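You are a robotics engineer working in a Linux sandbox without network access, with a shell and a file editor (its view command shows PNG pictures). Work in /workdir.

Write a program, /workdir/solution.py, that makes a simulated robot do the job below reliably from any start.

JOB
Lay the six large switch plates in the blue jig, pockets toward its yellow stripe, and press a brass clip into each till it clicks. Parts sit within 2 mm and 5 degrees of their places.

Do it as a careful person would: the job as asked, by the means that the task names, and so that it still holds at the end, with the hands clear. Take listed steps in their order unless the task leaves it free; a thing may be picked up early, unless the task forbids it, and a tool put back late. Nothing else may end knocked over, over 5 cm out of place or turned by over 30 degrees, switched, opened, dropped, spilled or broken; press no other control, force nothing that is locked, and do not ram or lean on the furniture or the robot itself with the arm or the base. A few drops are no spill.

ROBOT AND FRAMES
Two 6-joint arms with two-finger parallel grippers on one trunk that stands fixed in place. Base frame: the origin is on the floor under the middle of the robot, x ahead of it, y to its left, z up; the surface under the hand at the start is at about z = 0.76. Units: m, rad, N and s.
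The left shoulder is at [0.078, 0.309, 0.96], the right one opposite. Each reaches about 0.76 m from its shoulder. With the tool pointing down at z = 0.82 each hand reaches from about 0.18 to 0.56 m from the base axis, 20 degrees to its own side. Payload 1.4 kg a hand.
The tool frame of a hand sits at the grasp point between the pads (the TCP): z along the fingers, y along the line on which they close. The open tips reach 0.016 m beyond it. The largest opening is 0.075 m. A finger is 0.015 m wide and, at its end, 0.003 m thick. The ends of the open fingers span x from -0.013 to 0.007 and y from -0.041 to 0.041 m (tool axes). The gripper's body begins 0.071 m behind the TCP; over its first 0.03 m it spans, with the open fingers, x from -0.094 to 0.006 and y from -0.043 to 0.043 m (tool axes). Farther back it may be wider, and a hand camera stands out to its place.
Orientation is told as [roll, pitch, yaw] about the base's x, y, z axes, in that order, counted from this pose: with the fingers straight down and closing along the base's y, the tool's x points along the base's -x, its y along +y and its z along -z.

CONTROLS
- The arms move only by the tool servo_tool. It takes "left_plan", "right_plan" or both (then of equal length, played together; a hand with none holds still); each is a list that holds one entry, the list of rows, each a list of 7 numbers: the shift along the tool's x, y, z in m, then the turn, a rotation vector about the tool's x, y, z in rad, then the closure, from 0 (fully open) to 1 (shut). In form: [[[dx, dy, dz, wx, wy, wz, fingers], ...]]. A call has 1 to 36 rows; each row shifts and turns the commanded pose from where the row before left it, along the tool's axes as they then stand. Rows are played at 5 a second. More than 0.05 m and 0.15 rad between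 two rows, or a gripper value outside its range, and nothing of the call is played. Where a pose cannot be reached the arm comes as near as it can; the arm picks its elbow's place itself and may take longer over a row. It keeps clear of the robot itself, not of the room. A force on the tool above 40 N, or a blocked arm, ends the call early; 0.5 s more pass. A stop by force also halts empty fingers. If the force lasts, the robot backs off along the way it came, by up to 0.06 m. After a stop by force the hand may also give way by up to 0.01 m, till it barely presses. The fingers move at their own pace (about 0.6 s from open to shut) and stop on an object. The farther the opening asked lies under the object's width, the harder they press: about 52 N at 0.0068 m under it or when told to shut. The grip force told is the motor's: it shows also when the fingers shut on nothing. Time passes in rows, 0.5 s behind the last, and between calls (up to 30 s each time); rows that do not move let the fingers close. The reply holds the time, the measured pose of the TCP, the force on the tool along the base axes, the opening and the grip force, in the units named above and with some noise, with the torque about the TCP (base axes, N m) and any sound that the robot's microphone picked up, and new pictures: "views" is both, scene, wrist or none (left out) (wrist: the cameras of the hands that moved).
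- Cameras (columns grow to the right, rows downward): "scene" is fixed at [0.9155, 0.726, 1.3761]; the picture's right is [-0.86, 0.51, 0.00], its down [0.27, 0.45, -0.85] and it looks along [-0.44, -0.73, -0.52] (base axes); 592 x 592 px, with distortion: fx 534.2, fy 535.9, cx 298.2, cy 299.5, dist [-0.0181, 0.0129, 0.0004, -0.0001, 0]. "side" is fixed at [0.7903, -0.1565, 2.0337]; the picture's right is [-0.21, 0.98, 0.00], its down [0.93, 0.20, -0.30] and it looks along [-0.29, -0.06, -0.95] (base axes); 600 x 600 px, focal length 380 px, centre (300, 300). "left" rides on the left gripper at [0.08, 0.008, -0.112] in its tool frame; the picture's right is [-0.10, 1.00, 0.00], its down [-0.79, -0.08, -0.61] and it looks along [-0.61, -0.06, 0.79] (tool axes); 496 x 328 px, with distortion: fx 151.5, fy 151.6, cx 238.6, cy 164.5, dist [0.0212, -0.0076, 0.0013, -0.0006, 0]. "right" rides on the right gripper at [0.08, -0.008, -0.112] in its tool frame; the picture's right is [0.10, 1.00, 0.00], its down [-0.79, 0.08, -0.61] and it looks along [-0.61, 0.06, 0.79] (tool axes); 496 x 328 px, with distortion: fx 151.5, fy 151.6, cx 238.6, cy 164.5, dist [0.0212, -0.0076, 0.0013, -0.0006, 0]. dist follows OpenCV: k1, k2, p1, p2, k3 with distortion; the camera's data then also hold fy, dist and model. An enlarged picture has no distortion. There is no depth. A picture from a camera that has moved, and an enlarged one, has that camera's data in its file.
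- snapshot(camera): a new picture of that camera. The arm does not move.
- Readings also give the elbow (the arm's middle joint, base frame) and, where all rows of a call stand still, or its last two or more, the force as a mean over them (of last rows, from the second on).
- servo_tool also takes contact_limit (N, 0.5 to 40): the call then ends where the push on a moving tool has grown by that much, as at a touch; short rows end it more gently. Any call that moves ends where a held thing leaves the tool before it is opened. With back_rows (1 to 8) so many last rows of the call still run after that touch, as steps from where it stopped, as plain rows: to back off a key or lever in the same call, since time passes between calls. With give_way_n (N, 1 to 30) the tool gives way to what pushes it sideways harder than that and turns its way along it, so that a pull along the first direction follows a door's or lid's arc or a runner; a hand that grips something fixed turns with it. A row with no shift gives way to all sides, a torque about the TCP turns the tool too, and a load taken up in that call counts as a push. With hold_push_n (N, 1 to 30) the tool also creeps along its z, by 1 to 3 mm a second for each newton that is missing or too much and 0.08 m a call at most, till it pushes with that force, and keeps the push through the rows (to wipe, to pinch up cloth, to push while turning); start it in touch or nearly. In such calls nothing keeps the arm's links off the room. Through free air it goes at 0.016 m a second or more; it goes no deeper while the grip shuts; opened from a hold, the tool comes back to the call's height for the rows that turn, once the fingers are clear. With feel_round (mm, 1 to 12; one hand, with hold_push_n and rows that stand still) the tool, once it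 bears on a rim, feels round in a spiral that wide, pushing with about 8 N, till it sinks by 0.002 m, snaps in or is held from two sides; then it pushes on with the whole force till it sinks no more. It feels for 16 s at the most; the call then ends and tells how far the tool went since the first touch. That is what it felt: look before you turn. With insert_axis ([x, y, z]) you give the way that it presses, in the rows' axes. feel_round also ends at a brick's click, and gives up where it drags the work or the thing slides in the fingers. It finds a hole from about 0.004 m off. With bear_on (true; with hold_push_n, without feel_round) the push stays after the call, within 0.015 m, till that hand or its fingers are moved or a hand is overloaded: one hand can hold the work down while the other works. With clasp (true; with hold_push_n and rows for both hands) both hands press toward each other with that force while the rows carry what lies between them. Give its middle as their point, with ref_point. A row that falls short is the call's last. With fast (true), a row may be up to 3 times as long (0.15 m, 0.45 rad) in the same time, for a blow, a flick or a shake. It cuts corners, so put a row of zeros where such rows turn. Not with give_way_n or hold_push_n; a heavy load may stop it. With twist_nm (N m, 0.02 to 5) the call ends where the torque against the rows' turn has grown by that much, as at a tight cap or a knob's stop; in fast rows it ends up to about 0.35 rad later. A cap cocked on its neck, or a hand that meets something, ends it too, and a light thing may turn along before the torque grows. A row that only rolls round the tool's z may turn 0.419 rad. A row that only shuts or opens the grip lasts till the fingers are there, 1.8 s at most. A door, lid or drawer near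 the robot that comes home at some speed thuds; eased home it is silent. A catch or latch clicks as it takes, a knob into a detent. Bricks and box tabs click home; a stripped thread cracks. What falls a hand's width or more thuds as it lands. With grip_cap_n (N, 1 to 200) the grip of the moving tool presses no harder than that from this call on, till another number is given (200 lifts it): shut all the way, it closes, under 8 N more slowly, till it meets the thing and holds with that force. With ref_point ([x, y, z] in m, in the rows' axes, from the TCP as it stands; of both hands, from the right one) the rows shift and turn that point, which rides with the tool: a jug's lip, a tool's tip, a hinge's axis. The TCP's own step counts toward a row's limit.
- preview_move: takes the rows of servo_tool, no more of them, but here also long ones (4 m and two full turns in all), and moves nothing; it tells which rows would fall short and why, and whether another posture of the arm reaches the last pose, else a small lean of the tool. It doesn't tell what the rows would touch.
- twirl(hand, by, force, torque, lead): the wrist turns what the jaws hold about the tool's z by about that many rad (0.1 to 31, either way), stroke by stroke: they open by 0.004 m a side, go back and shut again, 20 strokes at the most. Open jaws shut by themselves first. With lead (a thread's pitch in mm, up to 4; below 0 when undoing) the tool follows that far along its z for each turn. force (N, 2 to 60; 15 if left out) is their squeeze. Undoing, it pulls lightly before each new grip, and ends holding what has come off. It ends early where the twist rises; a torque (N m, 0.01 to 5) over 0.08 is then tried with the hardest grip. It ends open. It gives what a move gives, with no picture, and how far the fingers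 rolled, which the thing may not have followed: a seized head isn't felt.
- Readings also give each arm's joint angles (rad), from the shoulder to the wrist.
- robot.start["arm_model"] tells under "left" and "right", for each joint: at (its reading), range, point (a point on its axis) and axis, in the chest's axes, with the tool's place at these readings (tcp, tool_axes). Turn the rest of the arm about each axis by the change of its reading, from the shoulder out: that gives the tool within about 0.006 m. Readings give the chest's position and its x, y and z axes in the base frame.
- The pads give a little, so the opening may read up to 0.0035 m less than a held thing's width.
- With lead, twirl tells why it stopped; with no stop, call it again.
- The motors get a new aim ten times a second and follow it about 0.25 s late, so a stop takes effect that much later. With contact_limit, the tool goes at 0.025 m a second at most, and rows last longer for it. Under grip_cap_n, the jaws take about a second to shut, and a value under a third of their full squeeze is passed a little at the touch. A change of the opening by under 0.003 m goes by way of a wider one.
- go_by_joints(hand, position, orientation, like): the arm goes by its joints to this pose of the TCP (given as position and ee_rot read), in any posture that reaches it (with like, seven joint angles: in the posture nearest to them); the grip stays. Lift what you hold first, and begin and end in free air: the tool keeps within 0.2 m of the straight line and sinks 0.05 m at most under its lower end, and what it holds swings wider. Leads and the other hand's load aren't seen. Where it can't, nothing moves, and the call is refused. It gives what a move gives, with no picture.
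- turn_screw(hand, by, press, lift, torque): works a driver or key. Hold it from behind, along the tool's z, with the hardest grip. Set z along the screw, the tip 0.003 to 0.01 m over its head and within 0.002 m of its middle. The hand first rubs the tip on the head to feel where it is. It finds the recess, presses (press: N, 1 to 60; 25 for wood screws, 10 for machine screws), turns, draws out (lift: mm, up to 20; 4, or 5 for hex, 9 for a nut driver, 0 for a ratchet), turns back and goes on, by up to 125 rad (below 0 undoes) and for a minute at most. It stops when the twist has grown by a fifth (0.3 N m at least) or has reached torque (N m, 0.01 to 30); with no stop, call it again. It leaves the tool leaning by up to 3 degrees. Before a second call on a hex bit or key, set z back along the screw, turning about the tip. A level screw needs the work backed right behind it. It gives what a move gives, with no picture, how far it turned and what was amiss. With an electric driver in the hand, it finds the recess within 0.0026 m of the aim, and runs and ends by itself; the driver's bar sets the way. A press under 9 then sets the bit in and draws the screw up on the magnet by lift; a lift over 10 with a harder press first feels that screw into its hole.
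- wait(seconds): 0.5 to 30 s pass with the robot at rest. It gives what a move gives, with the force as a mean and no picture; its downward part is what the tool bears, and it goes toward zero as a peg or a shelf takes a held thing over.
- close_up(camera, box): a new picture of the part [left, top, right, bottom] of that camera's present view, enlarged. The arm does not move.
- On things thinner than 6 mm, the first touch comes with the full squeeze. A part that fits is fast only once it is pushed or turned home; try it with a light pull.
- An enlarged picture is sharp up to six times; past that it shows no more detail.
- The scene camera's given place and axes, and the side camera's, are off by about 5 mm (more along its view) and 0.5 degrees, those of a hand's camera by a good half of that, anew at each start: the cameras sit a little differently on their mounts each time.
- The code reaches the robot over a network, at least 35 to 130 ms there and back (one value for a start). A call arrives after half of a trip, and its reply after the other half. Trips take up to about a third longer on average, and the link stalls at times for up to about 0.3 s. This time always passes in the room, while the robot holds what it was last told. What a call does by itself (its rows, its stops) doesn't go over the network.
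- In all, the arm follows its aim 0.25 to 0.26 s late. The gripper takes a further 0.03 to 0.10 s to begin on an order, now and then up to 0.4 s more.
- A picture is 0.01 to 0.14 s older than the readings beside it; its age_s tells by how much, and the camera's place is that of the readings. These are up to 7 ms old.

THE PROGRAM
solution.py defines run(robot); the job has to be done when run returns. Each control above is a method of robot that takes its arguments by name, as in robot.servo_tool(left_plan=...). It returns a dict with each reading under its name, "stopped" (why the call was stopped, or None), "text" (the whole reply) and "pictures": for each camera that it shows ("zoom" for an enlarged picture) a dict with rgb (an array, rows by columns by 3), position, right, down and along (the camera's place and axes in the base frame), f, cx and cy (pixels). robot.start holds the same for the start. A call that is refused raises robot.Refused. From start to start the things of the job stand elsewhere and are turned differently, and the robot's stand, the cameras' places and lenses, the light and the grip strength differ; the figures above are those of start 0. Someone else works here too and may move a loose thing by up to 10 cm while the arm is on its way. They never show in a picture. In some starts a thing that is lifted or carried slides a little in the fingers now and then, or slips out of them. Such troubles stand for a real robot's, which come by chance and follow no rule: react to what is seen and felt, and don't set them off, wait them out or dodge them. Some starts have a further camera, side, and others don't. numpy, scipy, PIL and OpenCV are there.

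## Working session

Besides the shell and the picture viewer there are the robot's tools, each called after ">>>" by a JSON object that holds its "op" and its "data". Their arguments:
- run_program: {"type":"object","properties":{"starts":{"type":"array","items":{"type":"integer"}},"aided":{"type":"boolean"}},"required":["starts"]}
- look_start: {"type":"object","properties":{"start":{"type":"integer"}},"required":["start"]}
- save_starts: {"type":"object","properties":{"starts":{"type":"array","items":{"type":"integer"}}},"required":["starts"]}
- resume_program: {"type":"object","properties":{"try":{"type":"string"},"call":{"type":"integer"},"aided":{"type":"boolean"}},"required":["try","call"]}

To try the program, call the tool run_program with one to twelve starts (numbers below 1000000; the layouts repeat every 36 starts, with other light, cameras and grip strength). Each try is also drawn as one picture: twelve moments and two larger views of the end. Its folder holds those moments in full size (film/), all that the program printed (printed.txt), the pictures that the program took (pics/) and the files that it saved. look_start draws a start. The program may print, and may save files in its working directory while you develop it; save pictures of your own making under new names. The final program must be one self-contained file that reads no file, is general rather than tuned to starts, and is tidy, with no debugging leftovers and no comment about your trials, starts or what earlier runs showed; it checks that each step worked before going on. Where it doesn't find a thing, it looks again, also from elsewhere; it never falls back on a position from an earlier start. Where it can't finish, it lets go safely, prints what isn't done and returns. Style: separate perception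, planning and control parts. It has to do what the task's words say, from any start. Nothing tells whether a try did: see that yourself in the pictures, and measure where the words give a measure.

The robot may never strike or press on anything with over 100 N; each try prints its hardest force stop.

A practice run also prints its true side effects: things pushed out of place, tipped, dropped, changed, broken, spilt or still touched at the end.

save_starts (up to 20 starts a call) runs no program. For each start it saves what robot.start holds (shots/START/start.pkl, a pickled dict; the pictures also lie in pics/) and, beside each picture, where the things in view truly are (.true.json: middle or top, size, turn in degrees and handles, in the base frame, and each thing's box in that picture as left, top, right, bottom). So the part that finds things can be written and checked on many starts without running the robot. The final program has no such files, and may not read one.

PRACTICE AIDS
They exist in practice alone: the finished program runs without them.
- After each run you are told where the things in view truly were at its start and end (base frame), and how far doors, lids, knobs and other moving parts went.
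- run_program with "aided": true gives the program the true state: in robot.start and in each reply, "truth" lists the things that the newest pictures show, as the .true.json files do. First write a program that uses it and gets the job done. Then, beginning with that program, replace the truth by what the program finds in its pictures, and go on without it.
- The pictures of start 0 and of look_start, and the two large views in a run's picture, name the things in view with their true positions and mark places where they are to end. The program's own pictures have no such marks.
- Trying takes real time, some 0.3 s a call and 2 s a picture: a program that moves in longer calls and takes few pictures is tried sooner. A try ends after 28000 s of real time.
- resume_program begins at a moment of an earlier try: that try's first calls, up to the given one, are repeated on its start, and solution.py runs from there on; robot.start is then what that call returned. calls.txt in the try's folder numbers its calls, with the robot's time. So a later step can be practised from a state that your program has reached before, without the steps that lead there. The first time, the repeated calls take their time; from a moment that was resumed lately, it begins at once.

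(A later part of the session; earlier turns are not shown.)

>>> {"op": "run_program", "data": {"starts": [348,349,350,351,352,353,354,355,356,357,358,359]}}

```text
start 348: the program ran to its end; ended at 1017 s after 484 calls; force stops 0; side effects: none; picture: runs/034_start348/film.png
truly, at the start (base frame, m): large switch plate middle [0.615, -0.359, 0.765], turned -131.0 degrees; large switch plate middle [0.442, -0.292, 0.765], turned 6.0 degrees; large switch plate middle [0.486, -0.391, 0.765], turned 116.0 degrees; large switch plate middle [0.521, -0.226, 0.765], turned 140.0 degrees; large switch plate middle [0.479, -0.072, 0.765], turned -65.0 degrees; large switch plate middle [0.553, -0.081, 0.765], turned -25.0 degrees; brass contact clip middle [0.627, 0.222, 0.766], turned -67.0 degrees; brass contact clip middle [0.405, 0.192, 0.766], turned 72.0 degrees; brass contact clip middle [0.439, 0.16, 0.766], turned -85.0 degrees; brass contact clip middle [0.579, 0.178, 0.766], turned 11.0 degrees; brass contact clip middle [0.508, 0.251, 0.766], turned -44.0 degrees; brass contact clip middle [0.609, 0.296, 0.766], turned -101.0 degrees; contact clip middle [0.51, 0.042, 0.765], turned 129.0 degrees; contact clip middle [0.527, 0.04, 0.765], turned 106.0 degrees; contact clip middle [0.516, 0.054, 0.765], turned 108.0 degrees; contact clip middle [0.513, 0.07, 0.765], turned -134.0 degrees
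truly, at the end (base frame, m): large switch plate middle [0.395, 0.105, 0.773], turned 0.0 degrees; large switch plate middle [0.395, -0.105, 0.773], turned 0.0 degrees; large switch plate middle [0.395, -0.063, 0.773], turned 0.0 degrees; large switch plate middle [0.395, 0.021, 0.773], turned 0.0 degrees; large switch plate middle [0.395, -0.021, 0.773], turned 0.0 degrees; large switch plate middle [0.395, 0.063, 0.773], turned 0.0 degrees; brass contact clip middle [0.405, -0.105, 0.779], turned -180.0 degrees; brass contact clip middle [0.404, 0.105, 0.779], turned 0.0 degrees; brass contact clip middle [0.404, 0.063, 0.779], turned -180.0 degrees; brass contact clip middle [0.405, -0.063, 0.779], turned 0.0 degrees; brass contact clip middle [0.405, 0.021, 0.779], turned 0.0 degrees; brass contact clip middle [0.405, -0.021, 0.779], turned -180.0 degrees; press lever middle [0.566, -0.721, 1.047], turned to -0.0 degrees (shut 0.0, open 95.0); microfibre cloth middle [0.307, -0.788, 0.763]
truly, parts that move: press lever turns from 0 (shut) to 95 (open) degrees: -0 at the start, -0 to -0 on the way, -0 at the end; press ram slides from 0 (shut) to 62 (open) mm: -0 at the start, -0 to -0 on the way, -0 at the end; probe arm turns from -48 (shut) to 0 (open) degrees: -48 at the start, -48 to -48 on the way, -48 at the end
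Setback: the fingers did not close on the plate.
Setback: a plate is no longer where it was.
All six plates are in the jig with their clips clicked in.

start 349: the program ran to its end; ended at 973 s after 454 calls; force stops 0; side effects: none; picture: runs/034_start349/film.png
truly, at the start (base frame, m): large switch plate middle [0.455, -0.238, 0.765], turned -139.0 degrees; large switch plate middle [0.43, -0.322, 0.765], turned 26.0 degrees; large switch plate middle [0.466, -0.519, 0.765], turned 147.0 degrees; large switch plate middle [0.55, -0.233, 0.765], turned 18.0 degrees; large switch plate middle [0.512, -0.39, 0.765], turned 17.0 degrees; large switch plate middle [0.626, -0.467, 0.765], turned 6.0 degrees; brass contact clip middle [0.503, -0.107, 0.766], turned 67.0 degrees; brass contact clip middle [0.389, 0.202, 0.766], turned -75.0 degrees; brass contact clip middle [0.456, 0.075, 0.766], turned -169.0 degrees; brass contact clip middle [0.585, -0.161, 0.766], turned 147.0 degrees; brass contact clip middle [0.539, -0.145, 0.766], turned 152.0 degrees; brass contact clip middle [0.521, 0.258, 0.766], turned -83.0 degrees; contact clip middle [0.51, -0.008, 0.765], turned 129.0 degrees; contact clip middle [0.513, 0.02, 0.765], turned -134.0 degrees; contact clip middle [0.516, 0.004, 0.765], turned 108.0 degrees; contact clip middle [0.522, 0.036, 0.765], turned -161.0 degrees
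truly, at the end (base frame, m): large switch plate middle [0.395, -0.071, 0.773], turned 0.0 degrees; large switch plate middle [0.395, -0.155, 0.773], turned 0.0 degrees; large switch plate middle [0.395, -0.113, 0.773], turned 0.0 degrees; large switch plate middle [0.395, 0.055, 0.773], turned 0.0 degrees; large switch plate middle [0.395, 0.013, 0.773], turned 0.0 degrees; large switch plate middle [0.395, -0.029, 0.773], turned 0.0 degrees; brass contact clip middle [0.404, -0.071, 0.779], turned 0.0 degrees; brass contact clip middle [0.404, 0.055, 0.779], turned 0.0 degrees; brass contact clip middle [0.405, -0.029, 0.779], turned 180.0 degrees; brass contact clip middle [0.405, -0.155, 0.779], turned -180.0 degrees; brass contact clip middle [0.405, -0.113, 0.779], turned -180.0 degrees; brass contact clip middle [0.405, 0.013, 0.779], turned 180.0 degrees; press lever middle [0.566, -0.771, 1.047], turned to -0.0 degrees (shut 0.0, open 95.0); microfibre cloth middle [0.307, -0.838, 0.763]
truly, parts that move: press lever turns from 0 (shut) to 95 (open) degrees: -0 at the start, -0 to -0 on the way, -0 at the end
All six plates are in the jig with their clips clicked in.

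start 350: the program ran to its end; ended at 971 s after 442 calls; force stops 0; side effects: none; picture: runs/034_start350/film.png
truly, at the start (base frame, m): large switch plate middle [0.486, -0.056, 0.765], turned -96.0 degrees; large switch plate middle [0.436, -0.27, 0.765], turned 7.0 degrees; large switch plate middle [0.601, -0.455, 0.765], turned -169.0 degrees; large switch plate middle [0.537, -0.11, 0.765], turned 87.0 degrees; large switch plate middle [0.508, -0.192, 0.765], turned -22.0 degrees; large switch plate middle [0.567, -0.325, 0.765], turned -57.0 degrees; brass contact clip middle [0.467, 0.321, 0.766], turned 173.0 degrees; brass contact clip middle [0.453, 0.193, 0.766], turned -143.0 degrees; brass contact clip middle [0.504, 0.216, 0.766], turned 106.0 degrees; brass contact clip middle [0.45, 0.357, 0.766], turned -9.0 degrees; brass contact clip middle [0.57, 0.263, 0.766], turned -140.0 degrees; brass contact clip middle [0.489, 0.401, 0.766], turned -112.0 degrees; steel clip dish middle [0.53, 0.075, 0.765], turned 94.0 degrees; moulded switch plate middle [0.653, -0.056, 0.762], turned -63.0 degrees; moulded switch plate middle [0.649, 0.146, 0.762], turned -56.0 degrees; assembled switch plate middle [0.639, -0.183, 0.762], turned 85.0 degrees
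truly, at the end (base frame, m): large switch plate middle [0.395, 0.021, 0.773], turned 0.0 degrees; large switch plate middle [0.395, -0.105, 0.773], turned 0.0 degrees; large switch plate middle [0.395, -0.063, 0.773], turned 0.0 degrees; large switch plate middle [0.395, 0.106, 0.773], turned 0.0 degrees; large switch plate middle [0.395, -0.021, 0.773], turned 0.0 degrees; large switch plate middle [0.395, 0.064, 0.773], turned 0.0 degrees; brass contact clip middle [0.404, 0.064, 0.779], turned 180.0 degrees; brass contact clip middle [0.405, -0.021, 0.779], turned 180.0 degrees; brass contact clip middle [0.405, -0.063, 0.779], turned 180.0 degrees; brass contact clip middle [0.404, 0.106, 0.779], turned 0.0 degrees; brass contact clip middle [0.404, -0.105, 0.779], turned 180.0 degrees; brass contact clip middle [0.404, 0.021, 0.779], turned 180.0 degrees; press lever middle [0.566, -0.721, 1.047], turned to -0.0 degrees (shut 0.0, open 95.0); microfibre cloth middle [0.308, -0.788, 0.763]
truly, parts that move: press lever turns from 0 (shut) to 95 (open) degrees: -0 at the start, -0 to -0 on the way, -0 at the end; press ram slides from 0 (shut) to 62 (open) mm: -0 at the start, -0 to -0 on the way, -0 at the end; probe arm turns from -48 (shut) to 0 (open) degrees: -48 at the start, -48 to -48 on the way, -48 at the end; pliers handle turns from 0 (shut) to 17 (open) degrees: 0 at the start, 0 to 0 on the way, 0 at the end
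Setback: the plate is not under the hand.
Setback: a plate is no longer where it was.
All six plates are in the jig with their clips clicked in.

start 351: the program ran to its end; ended at 971 s after 470 calls; force stops 0; side effects: none; picture: runs/034_start351/film.png
truly, at the start (base frame, m): large switch plate middle [0.539, -0.037, 0.765], turned 104.0 degrees; large switch plate middle [0.436, -0.193, 0.765], turned 0.0 degrees; large switch plate middle [0.58, -0.199, 0.765], turned 77.0 degrees; large switch plate middle [0.514, -0.239, 0.765], turned -176.0 degrees; large switch plate middle [0.445, -0.415, 0.765], turned 54.0 degrees; large switch plate middle [0.544, -0.331, 0.765], turned -104.0 degrees; brass contact clip middle [0.296, 0.2, 0.766], turned 71.0 degrees; brass contact clip middle [0.434, 0.361, 0.766], turned 92.0 degrees; brass contact clip middle [0.582, 0.277, 0.766], turned -145.0 degrees; brass contact clip middle [0.478, 0.306, 0.766], turned -38.0 degrees; brass contact clip middle [0.595, 0.172, 0.766], turned 139.0 degrees; brass contact clip middle [0.541, 0.172, 0.766], turned -97.0 degrees; contact clip middle [0.513, 0.07, 0.765], turned -134.0 degrees; contact clip middle [0.522, 0.086, 0.765], turned -161.0 degrees; contact clip middle [0.515, 0.054, 0.765], turned 108.0 degrees; contact clip middle [0.51, 0.042, 0.765], turned 129.0 degrees
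truly, at the end (base frame, m): large switch plate middle [0.395, 0.105, 0.773], turned 0.0 degrees; large switch plate middle [0.395, -0.063, 0.773], turned 0.0 degrees; large switch plate middle [0.395, 0.064, 0.773], turned 0.0 degrees; large switch plate middle [0.395, 0.021, 0.773], turned 0.0 degrees; large switch plate middle [0.395, -0.105, 0.773], turned 0.0 degrees; large switch plate middle [0.395, -0.021, 0.773], turned 0.0 degrees; brass contact clip middle [0.405, 0.021, 0.779], turned 0.0 degrees; brass contact clip middle [0.404, 0.105, 0.779], turned 0.0 degrees; brass contact clip middle [0.405, -0.063, 0.779], turned -180.0 degrees; brass contact clip middle [0.404, 0.064, 0.779], turned 0.0 degrees; brass contact clip middle [0.405, -0.105, 0.779], turned -180.0 degrees; brass contact clip middle [0.404, -0.021, 0.779], turned -179.0 degrees; press lever middle [0.566, -0.721, 1.047], turned to -0.0 degrees (shut 0.0, open 95.0); microfibre cloth middle [0.308, -0.788, 0.763]
truly, parts that move: press lever turns from 0 (shut) to 95 (open) degrees: -0 at the start, -0 to -0 on the way, -0 at the end; press ram slides from 0 (shut) to 62 (open) mm: -0 at the start, -0 to -0 on the way, -0 at the end; probe arm turns from -48 (shut) to 0 (open) degrees: -48 at the start, -48 to -48 on the way, -48 at the end
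All six plates are in the jig with their clips clicked in.

start 352: the program ran to its end; ended at 961 s after 432 calls; force stops 0; side effects: none; picture: runs/034_start352/film.png
truly, at the start (base frame, m): large switch plate middle [0.518, -0.219, 0.765], turned 12.0 degrees; large switch plate middle [0.433, -0.322, 0.765], turned 18.0 degrees; large switch plate middle [0.562, -0.118, 0.765], turned -60.0 degrees; large switch plate middle [0.551, -0.416, 0.765], turned -166.0 degrees; large switch plate middle [0.474, -0.461, 0.765], turned 27.0 degrees; large switch plate middle [0.534, -0.318, 0.765], turned -55.0 degrees; brass contact clip middle [0.546, 0.153, 0.766], turned 179.0 degrees; brass contact clip middle [0.315, 0.06, 0.766], turned -45.0 degrees; brass contact clip middle [0.455, -0.007, 0.766], turned 75.0 degrees; brass contact clip middle [0.457, -0.142, 0.766], turned -141.0 degrees; brass contact clip middle [0.507, 0.21, 0.766], turned -53.0 degrees; brass contact clip middle [0.492, 0.127, 0.766], turned -4.0 degrees; steel clip dish middle [0.53, 0.025, 0.765], turned 94.0 degrees; assembled switch plate middle [0.63, -0.27, 0.762], turned 85.0 degrees; assembled switch plate middle [0.639, -0.233, 0.762], turned 85.0 degrees; assembled switch plate middle [0.624, -0.308, 0.762], turned 84.0 degrees
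truly, at the end (base frame, m): large switch plate middle [0.395, -0.029, 0.773], turned 0.0 degrees; large switch plate middle [0.395, -0.113, 0.773], turned 0.0 degrees; large switch plate middle [0.395, 0.055, 0.773], turned 0.0 degrees; large switch plate middle [0.395, -0.155, 0.773], turned 0.0 degrees; large switch plate middle [0.395, -0.071, 0.773], turned 0.0 degrees; large switch plate middle [0.395, 0.013, 0.773], turned 0.0 degrees; brass contact clip middle [0.405, 0.013, 0.779], turned 0.0 degrees; brass contact clip middle [0.404, -0.071, 0.779], turned 179.0 degrees; brass contact clip middle [0.405, -0.113, 0.779], turned 180.0 degrees; brass contact clip middle [0.404, -0.155, 0.779], turned 180.0 degrees; brass contact clip middle [0.405, 0.055, 0.779], turned 0.0 degrees; brass contact clip middle [0.404, -0.029, 0.779], turned 0.0 degrees; press lever middle [0.566, -0.771, 1.047], turned to -0.0 degrees (shut 0.0, open 95.0); microfibre cloth middle [0.307, -0.838, 0.763]
truly, parts that move: press lever turns from 0 (shut) to 95 (open) degrees: -0 at the start, -0 to -0 on the way, -0 at the end; pliers handle turns from 0 (shut) to 17 (open) degrees: 0 at the start, 0 to 0 on the way, 0 at the end
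All six plates are in the jig with their clips clicked in.

start 353: the program ran to its end; ended at 1085 s after 494 calls; force stops 0; side effects: none; picture: runs/034_start353/film.png
truly, at the start (base frame, m): large switch plate middle [0.464, 0.052, 0.765], turned 71.0 degrees; large switch plate middle [0.441, -0.129, 0.765], turned 13.0 degrees; large switch plate middle [0.543, -0.384, 0.765], turned 145.0 degrees; large switch plate middle [0.53, 0.011, 0.765], turned -118.0 degrees; large switch plate middle [0.487, -0.203, 0.765], turned -134.0 degrees; large switch plate middle [0.506, -0.103, 0.765], turned -100.0 degrees; brass contact clip middle [0.667, 0.384, 0.766], turned 14.0 degrees; brass contact clip middle [0.518, 0.323, 0.766], turned -20.0 degrees; brass contact clip middle [0.535, 0.386, 0.766], turned 74.0 degrees; brass contact clip middle [0.47, 0.41, 0.766], turned -38.0 degrees; brass contact clip middle [0.575, 0.302, 0.766], turned 41.0 degrees; brass contact clip middle [0.471, 0.327, 0.766], turned 172.0 degrees; contact clip middle [0.522, 0.186, 0.765], turned -161.0 degrees; contact clip middle [0.513, 0.17, 0.765], turned -134.0 degrees; contact clip middle [0.526, 0.168, 0.765], turned -104.0 degrees; steel clip dish middle [0.53, 0.175, 0.765], turned 94.0 degrees
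truly, at the end (base frame, m): large switch plate middle [0.395, 0.163, 0.773], turned 0.0 degrees; large switch plate middle [0.395, 0.037, 0.773], turned 0.0 degrees; large switch plate middle [0.395, -0.005, 0.773], turned 1.0 degrees; large switch plate middle [0.395, 0.205, 0.773], turned 0.0 degrees; large switch plate middle [0.395, 0.079, 0.773], turned 0.0 degrees; large switch plate middle [0.395, 0.121, 0.773], turned 0.0 degrees; brass contact clip middle [0.405, 0.037, 0.779], turned -180.0 degrees; brass contact clip middle [0.405, 0.079, 0.779], turned 0.0 degrees; brass contact clip middle [0.404, 0.121, 0.779], turned -180.0 degrees; brass contact clip middle [0.404, 0.205, 0.779], turned 0.0 degrees; brass contact clip middle [0.405, -0.005, 0.779], turned 0.0 degrees; brass contact clip middle [0.404, 0.163, 0.779], turned -180.0 degrees; microfibre cloth middle [0.307, -0.688, 0.763]; press lever middle [0.566, -0.621, 1.047], turned to -0.0 degrees (shut 0.0, open 95.0); press ram middle [0.63, -0.664, 0.96], slid to -0.0 (shut 0.0, open 0.062)
truly, parts that move: press lever turns from 0 (shut) to 95 (open) degrees: -0 at the start, -0 to -0 on the way, -0 at the end; press ram slides from 0 (shut) to 62 (open) mm: -0 at the start, -0 to -0 on the way, -0 at the end; probe arm turns from -48 (shut) to 0 (open) degrees: -48 at the start, -48 to -48 on the way, -48 at the end; tester switch slides from 0 (shut) to 14 (open) mm: 0 at the start, 0 to 0 on the way, 0 at the end
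Setback: the fingers did not close on the plate.
Setback: a plate is no longer where it was.
All six plates are in the jig with their clips clicked in.

start 354: the program ran to its end; ended at 945 s after 438 calls; force stops 0; side effects: none; picture: runs/034_start354/film.png
truly, at the start (base frame, m): large switch plate middle [0.54, -0.364, 0.765], turned 28.0 degrees; large switch plate middle [0.441, -0.26, 0.765], turned 10.0 degrees; large switch plate middle [0.489, -0.487, 0.765], turned -80.0 degrees; large switch plate middle [0.561, -0.144, 0.765], turned -134.0 degrees; large switch plate middle [0.685, -0.393, 0.765], turned 35.0 degrees; large switch plate middle [0.462, -0.123, 0.765], turned 70.0 degrees; brass contact clip middle [0.278, 0.179, 0.766], turned 58.0 degrees; brass contact clip middle [0.261, 0.046, 0.766], turned -152.0 degrees; brass contact clip middle [0.622, 0.317, 0.766], turned -11.0 degrees; brass contact clip middle [0.525, 0.127, 0.766], turned -75.0 degrees; brass contact clip middle [0.564, 0.212, 0.766], turned -177.0 degrees; brass contact clip middle [0.522, 0.231, 0.766], turned 127.0 degrees; contact clip middle [0.51, -0.008, 0.765], turned 129.0 degrees; contact clip middle [0.516, 0.004, 0.765], turned 108.0 degrees; contact clip middle [0.527, -0.01, 0.765], turned 106.0 degrees; contact clip middle [0.513, 0.02, 0.765], turned -134.0 degrees
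truly, at the end (base frame, m): large switch plate middle [0.395, 0.013, 0.773], turned 0.0 degrees; large switch plate middle [0.395, -0.071, 0.773], turned 0.0 degrees; large switch plate middle [0.395, -0.113, 0.773], turned 0.0 degrees; large switch plate middle [0.395, 0.055, 0.773], turned 0.0 degrees; large switch plate middle [0.395, -0.029, 0.773], turned 0.0 degrees; large switch plate middle [0.395, -0.155, 0.773], turned 0.0 degrees; brass contact clip middle [0.405, -0.113, 0.779], turned 0.0 degrees; brass contact clip middle [0.404, -0.155, 0.779], turned 180.0 degrees; brass contact clip middle [0.405, -0.071, 0.779], turned 0.0 degrees; brass contact clip middle [0.405, -0.029, 0.779], turned 0.0 degrees; brass contact clip middle [0.404, 0.013, 0.779], turned -1.0 degrees; brass contact clip middle [0.404, 0.055, 0.779], turned 180.0 degrees; press lever middle [0.566, -0.771, 1.047], turned to -0.0 degrees (shut 0.0, open 95.0); microfibre cloth middle [0.307, -0.838, 0.763]
truly, parts that move: press lever turns from 0 (shut) to 95 (open) degrees: -0 at the start, -0 to -0 on the way, -0 at the end
All six plates are in the jig with their clips clicked in.

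start 355: the program ran to its end; ended at 1314 s after 598 calls; force stops 0; side effects: none; picture: runs/034_start355/film.png
truly, at the start (base frame, m): large switch plate middle [0.517, 0.033, 0.765], turned -119.0 degrees; large switch plate middle [0.439, -0.219, 0.765], turned 14.0 degrees; large switch plate middle [0.463, -0.304, 0.765], turned 59.0 degrees; large switch plate middle [0.614, -0.224, 0.765], turned -78.0 degrees; large switch plate middle [0.564, -0.107, 0.765], turned -140.0 degrees; large switch plate middle [0.603, -0.311, 0.765], turned -150.0 degrees; brass contact clip middle [0.657, 0.435, 0.766], turned -40.0 degrees; brass contact clip middle [0.372, 0.27, 0.766], turned -180.0 degrees; brass contact clip middle [0.445, 0.412, 0.766], turned 0.0 degrees; brass contact clip middle [0.443, -0.092, 0.766], turned 60.0 degrees; brass contact clip middle [0.602, -0.049, 0.766], turned 93.0 degrees; brass contact clip middle [0.551, 0.401, 0.766], turned -13.0 degrees; contact clip middle [0.51, 0.142, 0.765], turned 129.0 degrees; contact clip middle [0.513, 0.17, 0.765], turned -134.0 degrees; contact clip middle [0.516, 0.154, 0.765], turned 108.0 degrees; contact clip middle [0.527, 0.14, 0.765], turned 106.0 degrees
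truly, at the end (base frame, m): large switch plate middle [0.395, 0.205, 0.773], turned 0.0 degrees; large switch plate middle [0.395, -0.005, 0.773], turned 0.0 degrees; large switch plate middle [0.395, 0.037, 0.773], turned 0.0 degrees; large switch plate middle [0.395, 0.079, 0.773], turned 0.0 degrees; large switch plate middle [0.395, 0.163, 0.773], turned 0.0 degrees; large switch plate middle [0.395, 0.121, 0.773], turned 0.0 degrees; brass contact clip middle [0.404, 0.121, 0.779], turned -179.0 degrees; brass contact clip middle [0.404, 0.163, 0.779], turned -180.0 degrees; brass contact clip middle [0.404, 0.205, 0.779], turned 0.0 degrees; brass contact clip middle [0.404, -0.005, 0.779], turned 0.0 degrees; brass contact clip middle [0.404, 0.037, 0.779], turned -179.0 degrees; brass contact clip middle [0.404, 0.079, 0.779], turned 1.0 degrees; microfibre cloth middle [0.307, -0.688, 0.763]; press lever middle [0.566, -0.621, 1.047], turned to -0.0 degrees (shut 0.0, open 95.0); press ram middle [0.63, -0.664, 0.96], slid to -0.0 (shut 0.0, open 0.062)
truly, parts that move: press lever turns from 0 (shut) to 95 (open) degrees: -0 at the start, -0 to -0 on the way, -0 at the end; press ram slides from 0 (shut) to 62 (open) mm: -0 at the start, -0 to -0 on the way, -0 at the end; probe arm turns from -48 (shut) to 0 (open) degrees: -48 at the start, -48 to -48 on the way, -48 at the end; tester switch slides from 0 (shut) to 14 (open) mm: 0 at the start, 0 to 0 on the way, 0 at the end
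Setback: the clip does not go into its seat.
All six plates are in the jig with their clips clicked in.

start 356: the program ran to its end; ended at 1061 s after 489 calls; force stops 0; side effects: none; picture: runs/034_start356/film.png
truly, at the start (base frame, m): large switch plate middle [0.554, -0.089, 0.765], turned -63.0 degrees; large switch plate middle [0.429, -0.216, 0.765], turned 18.0 degrees; large switch plate middle [0.46, -0.089, 0.765], turned -96.0 degrees; large switch plate middle [0.519, 0.02, 0.765], turned 86.0 degrees; large switch plate middle [0.591, -0.237, 0.765], turned 66.0 degrees; large switch plate middle [0.581, -0.362, 0.765], turned 107.0 degrees; brass contact clip middle [0.568, 0.084, 0.766], turned -119.0 degrees; brass contact clip middle [0.567, 0.275, 0.766], turned -3.0 degrees; brass contact clip middle [0.608, 0.04, 0.766], turned 159.0 degrees; brass contact clip middle [0.465, 0.024, 0.766], turned -15.0 degrees; brass contact clip middle [0.58, 0.326, 0.766], turned -163.0 degrees; brass contact clip middle [0.467, 0.351, 0.766], turned 53.0 degrees; microfibre cloth middle [0.307, -0.688, 0.763]; contact clip middle [0.51, 0.142, 0.765], turned 129.0 degrees; contact clip middle [0.513, 0.17, 0.765], turned -134.0 degrees; contact clip middle [0.516, 0.154, 0.765], turned 108.0 degrees
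truly, at the end (base frame, m): large switch plate middle [0.395, 0.121, 0.773], turned 0.0 degrees; large switch plate middle [0.395, 0.037, 0.773], turned 0.0 degrees; large switch plate middle [0.395, 0.205, 0.773], turned 0.0 degrees; large switch plate middle [0.395, 0.163, 0.773], turned 0.0 degrees; large switch plate middle [0.395, 0.079, 0.773], turned 0.0 degrees; large switch plate middle [0.395, -0.005, 0.773], turned 0.0 degrees; brass contact clip middle [0.405, 0.079, 0.779], turned -180.0 degrees; brass contact clip middle [0.404, 0.121, 0.779], turned 180.0 degrees; brass contact clip middle [0.405, 0.037, 0.779], turned 0.0 degrees; brass contact clip middle [0.404, -0.005, 0.779], turned 0.0 degrees; brass contact clip middle [0.405, 0.163, 0.779], turned 180.0 degrees; brass contact clip middle [0.404, 0.205, 0.779], turned 0.0 degrees; microfibre cloth middle [0.307, -0.688, 0.763]; press lever middle [0.566, -0.621, 1.047], turned to -0.0 degrees (shut 0.0, open 95.0); press ram middle [0.63, -0.664, 0.96], slid to -0.0 (shut 0.0, open 0.062)
truly, parts that move: press lever turns from 0 (shut) to 95 (open) degrees: -0 at the start, -0 to -0 on the way, -0 at the end; press ram slides from 0 (shut) to 62 (open) mm: -0 at the start, -0 to -0 on the way, -0 at the end; probe arm turns from -48 (shut) to 0 (open) degrees: -48 at the start, -48 to -48 on the way, -48 at the end
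Setback: a clip is no longer where it was.
Setback: a clip is no longer where it was.
All six plates are in the jig with their clips clicked in.

start 357: the program ran to its end; ended at 913 s after 431 calls; force stops 0; side effects: none; picture: runs/034_start357/film.png
truly, at the start (base frame, m): large switch plate middle [0.517, -0.269, 0.765], turned 104.0 degrees; large switch plate middle [0.438, -0.268, 0.765], turned 28.0 degrees; large switch plate middle [0.555, -0.461, 0.765], turned 77.0 degrees; large switch plate middle [0.483, -0.126, 0.765], turned -63.0 degrees; large switch plate middle [0.493, -0.044, 0.765], turned 141.0 degrees; large switch plate middle [0.617, -0.348, 0.765], turned 115.0 degrees; brass contact clip middle [0.385, 0.297, 0.766], turned -146.0 degrees; brass contact clip middle [0.38, 0.248, 0.766], turned -72.0 degrees; brass contact clip middle [0.482, 0.34, 0.766], turned -165.0 degrees; brass contact clip middle [0.61, 0.062, 0.766], turned -38.0 degrees; brass contact clip middle [0.623, 0.258, 0.766], turned -111.0 degrees; brass contact clip middle [0.502, 0.266, 0.766], turned 83.0 degrees; steel clip dish middle [0.53, 0.075, 0.765], turned 94.0 degrees; moulded switch plate middle [0.649, 0.146, 0.762], turned -56.0 degrees; press lever middle [0.566, -0.721, 1.047], turned to -0.0 degrees (shut 0.0, open 95.0); moulded switch plate middle [0.664, 0.081, 0.767], turned -148.0 degrees
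truly, at the end (base frame, m): large switch plate middle [0.395, 0.063, 0.773], turned 0.0 degrees; large switch plate middle [0.395, 0.022, 0.773], turned 0.0 degrees; large switch plate middle [0.395, -0.105, 0.773], turned 0.0 degrees; large switch plate middle [0.395, 0.106, 0.773], turned 0.0 degrees; large switch plate middle [0.395, -0.02, 0.773], turned 0.0 degrees; large switch plate middle [0.395, -0.063, 0.773], turned 0.0 degrees; brass contact clip middle [0.404, 0.106, 0.779], turned 180.0 degrees; brass contact clip middle [0.404, 0.063, 0.779], turned -180.0 degrees; brass contact clip middle [0.404, 0.022, 0.779], turned -180.0 degrees; brass contact clip middle [0.404, -0.063, 0.779], turned -180.0 degrees; brass contact clip middle [0.405, -0.105, 0.779], turned 180.0 degrees; brass contact clip middle [0.404, -0.02, 0.779], turned 0.0 degrees; press lever middle [0.566, -0.721, 1.047], turned to -0.0 degrees (shut 0.0, open 95.0); microfibre cloth middle [0.308, -0.788, 0.763]
truly, parts that move: press lever turns from 0 (shut) to 95 (open) degrees: -0 at the start, -0 to -0 on the way, -0 at the end; press ram slides from 0 (shut) to 62 (open) mm: -0 at the start, -0 to -0 on the way, -0 at the end; probe arm turns from -48 (shut) to 0 (open) degrees: -48 at the start, -48 to -48 on the way, -48 at the end
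All six plates are in the jig with their clips clicked in.

start 358: the program ran to its end; ended at 1007 s after 476 calls; force stops 0; side effects: none; picture: runs/034_start358/film.png
truly, at the start (base frame, m): large switch plate middle [0.662, -0.351, 0.765], turned 24.0 degrees; large switch plate middle [0.489, -0.168, 0.765], turned 13.0 degrees; large switch plate middle [0.536, -0.436, 0.765], turned -170.0 degrees; large switch plate middle [0.523, -0.003, 0.765], turned 154.0 degrees; large switch plate middle [0.569, -0.23, 0.765], turned 78.0 degrees; large switch plate middle [0.505, -0.349, 0.765], turned 78.0 degrees; brass contact clip middle [0.639, 0.351, 0.766], turned -72.0 degrees; brass contact clip middle [0.449, 0.269, 0.766], turned 133.0 degrees; brass contact clip middle [0.582, 0.235, 0.766], turned -56.0 degrees; brass contact clip middle [0.527, 0.225, 0.766], turned 79.0 degrees; brass contact clip middle [0.588, 0.359, 0.766], turned -150.0 degrees; brass contact clip middle [0.566, 0.408, 0.766], turned 19.0 degrees; microfibre cloth middle [0.357, -0.738, 0.763]; press lever middle [0.616, -0.671, 1.047], turned to -0.0 degrees (shut 0.0, open 95.0)
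truly, at the end (base frame, m): large switch plate middle [0.445, 0.113, 0.773], turned 0.0 degrees; large switch plate middle [0.445, -0.013, 0.773], turned 0.0 degrees; large switch plate middle [0.445, 0.029, 0.773], turned 0.0 degrees; large switch plate middle [0.445, 0.155, 0.773], turned 0.0 degrees; large switch plate middle [0.445, 0.071, 0.773], turned 0.0 degrees; large switch plate middle [0.445, -0.055, 0.773], turned 0.0 degrees; brass contact clip middle [0.455, 0.071, 0.779], turned -180.0 degrees; brass contact clip middle [0.454, 0.155, 0.779], turned -180.0 degrees; brass contact clip middle [0.455, -0.055, 0.779], turned 0.0 degrees; brass contact clip middle [0.454, 0.113, 0.779], turned 0.0 degrees; brass contact clip middle [0.455, -0.013, 0.779], turned -180.0 degrees; brass contact clip middle [0.455, 0.029, 0.779], turned 0.0 degrees; microfibre cloth middle [0.357, -0.738, 0.763]; press lever middle [0.616, -0.671, 1.047], turned to -0.0 degrees (shut 0.0, open 95.0)
truly, parts that move: press lever turns from 0 (shut) to 95 (open) degrees: -0 at the start, -0 to -0 on the way, -0 at the end; press ram slides from 0 (shut) to 62 (open) mm: -0 at the start, -0 to -0 on the way, -0 at the end; probe arm turns from -48 (shut) to 0 (open) degrees: -48 at the start, -48 to -48 on the way, -48 at the end
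All six plates are in the jig with their clips clicked in.

start 359: the program ran to its end; ended at 1119 s after 493 calls; force stops 0; side effects: none; picture: runs/034_start359/film.png
truly, at the start (base frame, m): large switch plate middle [0.475, -0.142, 0.765], turned -8.0 degrees; large switch plate middle [0.432, -0.333, 0.765], turned 0.0 degrees; large switch plate middle [0.526, -0.368, 0.765], turned 176.0 degrees; large switch plate middle [0.717, -0.417, 0.765], turned 148.0 degrees; large switch plate middle [0.543, -0.294, 0.765], turned 45.0 degrees; large switch plate middle [0.514, -0.221, 0.765], turned 170.0 degrees; brass contact clip middle [0.28, 0.115, 0.766], turned -154.0 degrees; brass contact clip middle [0.552, -0.123, 0.766], turned 55.0 degrees; brass contact clip middle [0.48, 0.144, 0.766], turned -26.0 degrees; brass contact clip middle [0.528, 0.25, 0.766], turned -136.0 degrees; brass contact clip middle [0.57, 0.142, 0.766], turned -84.0 degrees; brass contact clip middle [0.503, 0.195, 0.766], turned -54.0 degrees; microfibre cloth middle [0.308, -0.838, 0.763]; press lever middle [0.566, -0.771, 1.047], turned to -0.0 degrees (shut 0.0, open 95.0)
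truly, at the end (base frame, m): large switch plate middle [0.395, -0.029, 0.773], turned 0.0 degrees; large switch plate middle [0.395, -0.155, 0.773], turned 0.0 degrees; large switch plate middle [0.395, -0.113, 0.773], turned 0.0 degrees; large switch plate middle [0.395, 0.013, 0.773], turned 0.0 degrees; large switch plate middle [0.395, 0.055, 0.773], turned 0.0 degrees; large switch plate middle [0.395, -0.071, 0.773], turned 0.0 degrees; brass contact clip middle [0.404, -0.113, 0.779], turned -180.0 degrees; brass contact clip middle [0.405, -0.155, 0.779], turned 1.0 degrees; brass contact clip middle [0.405, 0.013, 0.779], turned 0.0 degrees; brass contact clip middle [0.405, -0.029, 0.779], turned 179.0 degrees; brass contact clip middle [0.405, -0.071, 0.779], turned 180.0 degrees; brass contact clip middle [0.405, 0.055, 0.779], turned 0.0 degrees; press lever middle [0.566, -0.771, 1.047], turned to -0.0 degrees (shut 0.0, open 95.0); microfibre cloth middle [0.308, -0.838, 0.763]
truly, parts that move: press lever turns from 0 (shut) to 95 (open) degrees: -0 at the start, -0 to -0 on the way, -0 at the end
Setback: the clip is not under the hand.
Setback: a clip is no longer where it was.
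All six plates are in the jig with their clips clicked in.
```

```bash
cd /workdir && sha1sum solution.py && sha1sum runs/03[234]_start*/solution.py | cut -c1-8 | sort | uniq -c
echo "--- tries with each message"
for f in runs/03[234]_start*/printed.txt; do sort -u "$f"; done | sort | uniq -c | sort -rn
echo "--- tries with any setback"; grep -l Setback runs/03[234]_start*/printed.txt | wc -l
echo "--- per try"; for f in runs/03[234]_start*/printed.txt; do if grep -q Setback $f; then echo "$f: $(grep Setback $f | tr '\n' ' ')"; fi; done
echo "--- file checks"; grep -nE "open\(|np\.load|pickle|imread|imwrite|truth|DBG" solution.py; grep -nE "^(import|from) " solution.py; python3 -m py_compile solution.py && echo compiles
```

```text
67a65eaf614f158541bba176779a4d111b359d4a  solution.py
     36 67a65eaf
--- tries with each message
     36 All six plates are in the jig with their clips clicked in.
     10 Setback: a plate is no longer where it was.
      6 Setback: the plate is not under the hand.
      5 Setback: the fingers did not close on the plate.
      4 Setback: a clip is no longer where it was.
      3 Setback: the clip is not under the hand.
      2 Setback: the clip does not go into its seat.
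      1 Setback: the plate does not sit in its seat.
      1 Setback: the plate does not go into its seat.
--- tries with any setback
17
--- per try
runs/032_start324/printed.txt: Setback: the plate is not under the hand. Setback: a plate is no longer where it was. 
runs/032_start327/printed.txt: Setback: the plate is not under the hand. Setback: a plate is no longer where it was. 
runs/032_start328/printed.txt: Setback: the plate is not under the hand. Setback: a plate is no longer where it was. Setback: the clip does not go into its seat. 
runs/032_start330/printed.txt: Setback: the clip is not under the hand. Setback: a clip is no longer where it was. 
runs/032_start332/printed.txt: Setback: the plate is not under the hand. Setback: a plate is no longer where it was. 
runs/032_start333/printed.txt: Setback: the plate does not sit in its seat. 
runs/032_start334/printed.txt: Setback: the fingers did not close on the plate. Setback: the clip is not under the hand. Setback: a clip is no longer where it was. 
runs/033_start337/printed.txt: Setback: the fingers did not close on the plate. Setback: a plate is no longer where it was. 
runs/033_start342/printed.txt: Setback: the plate does not go into its seat. 
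runs/033_start343/printed.txt: Setback: the plate is not under the hand. Setback: a plate is no longer where it was. 
runs/033_start345/printed.txt: Setback: the fingers did not close on the plate. Setback: a plate is no longer where it was. 
runs/034_start348/printed.txt: Setback: the fingers did not close on the plate. Setback: a plate is no longer where it was. 
runs/034_start350/printed.txt: Setback: the plate is not under the hand. Setback: a plate is no longer where it was. 
runs/034_start353/printed.txt: Setback: the fingers did not close on the plate. Setback: a plate is no longer where it was. 
runs/034_start355/printed.txt: Setback: the clip does not go into its seat. 
runs/034_start356/printed.txt: Setback: a clip is no longer where it was. Setback: a clip is no longer where it was. 
runs/034_start359/printed.txt: Setback: the clip is not under the hand. Setback: a clip is no longer where it was. 
--- file checks
9:import copy
10:import itertools
11:import re
12:from collections import defaultdict
13:from contextlib import suppress
14:from dataclasses import dataclass, field, replace
15:from functools import cached_property
17:import cv2
18:import numpy as np
19:from scipy import fft
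20:from scipy.optimize import least_squares, linear_sum_assignment
21:from scipy.spatial.transform import Rotation
compiles
```

View /workdir/runs/034_start355/film.png

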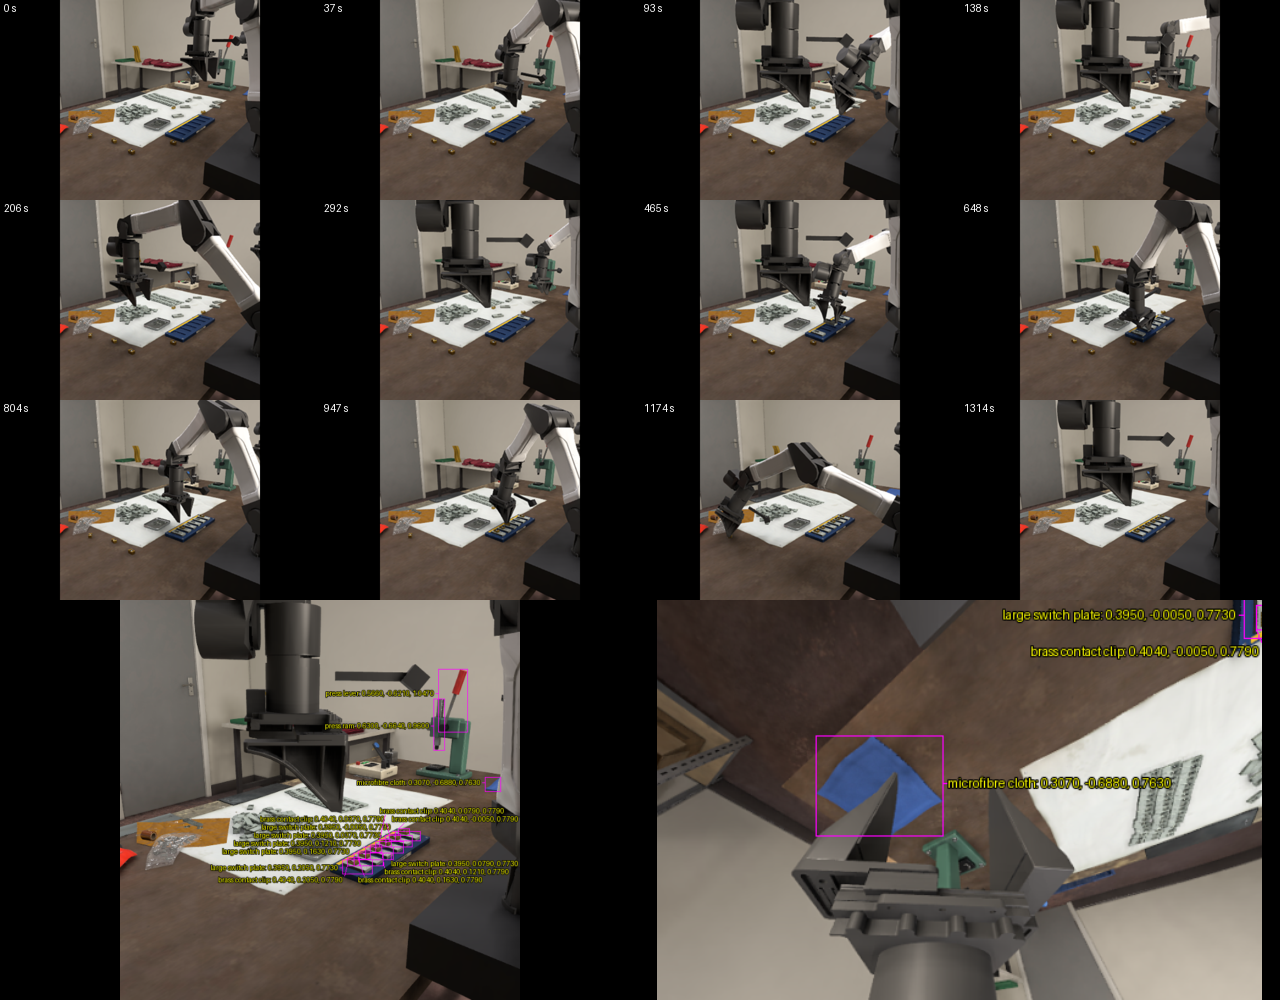

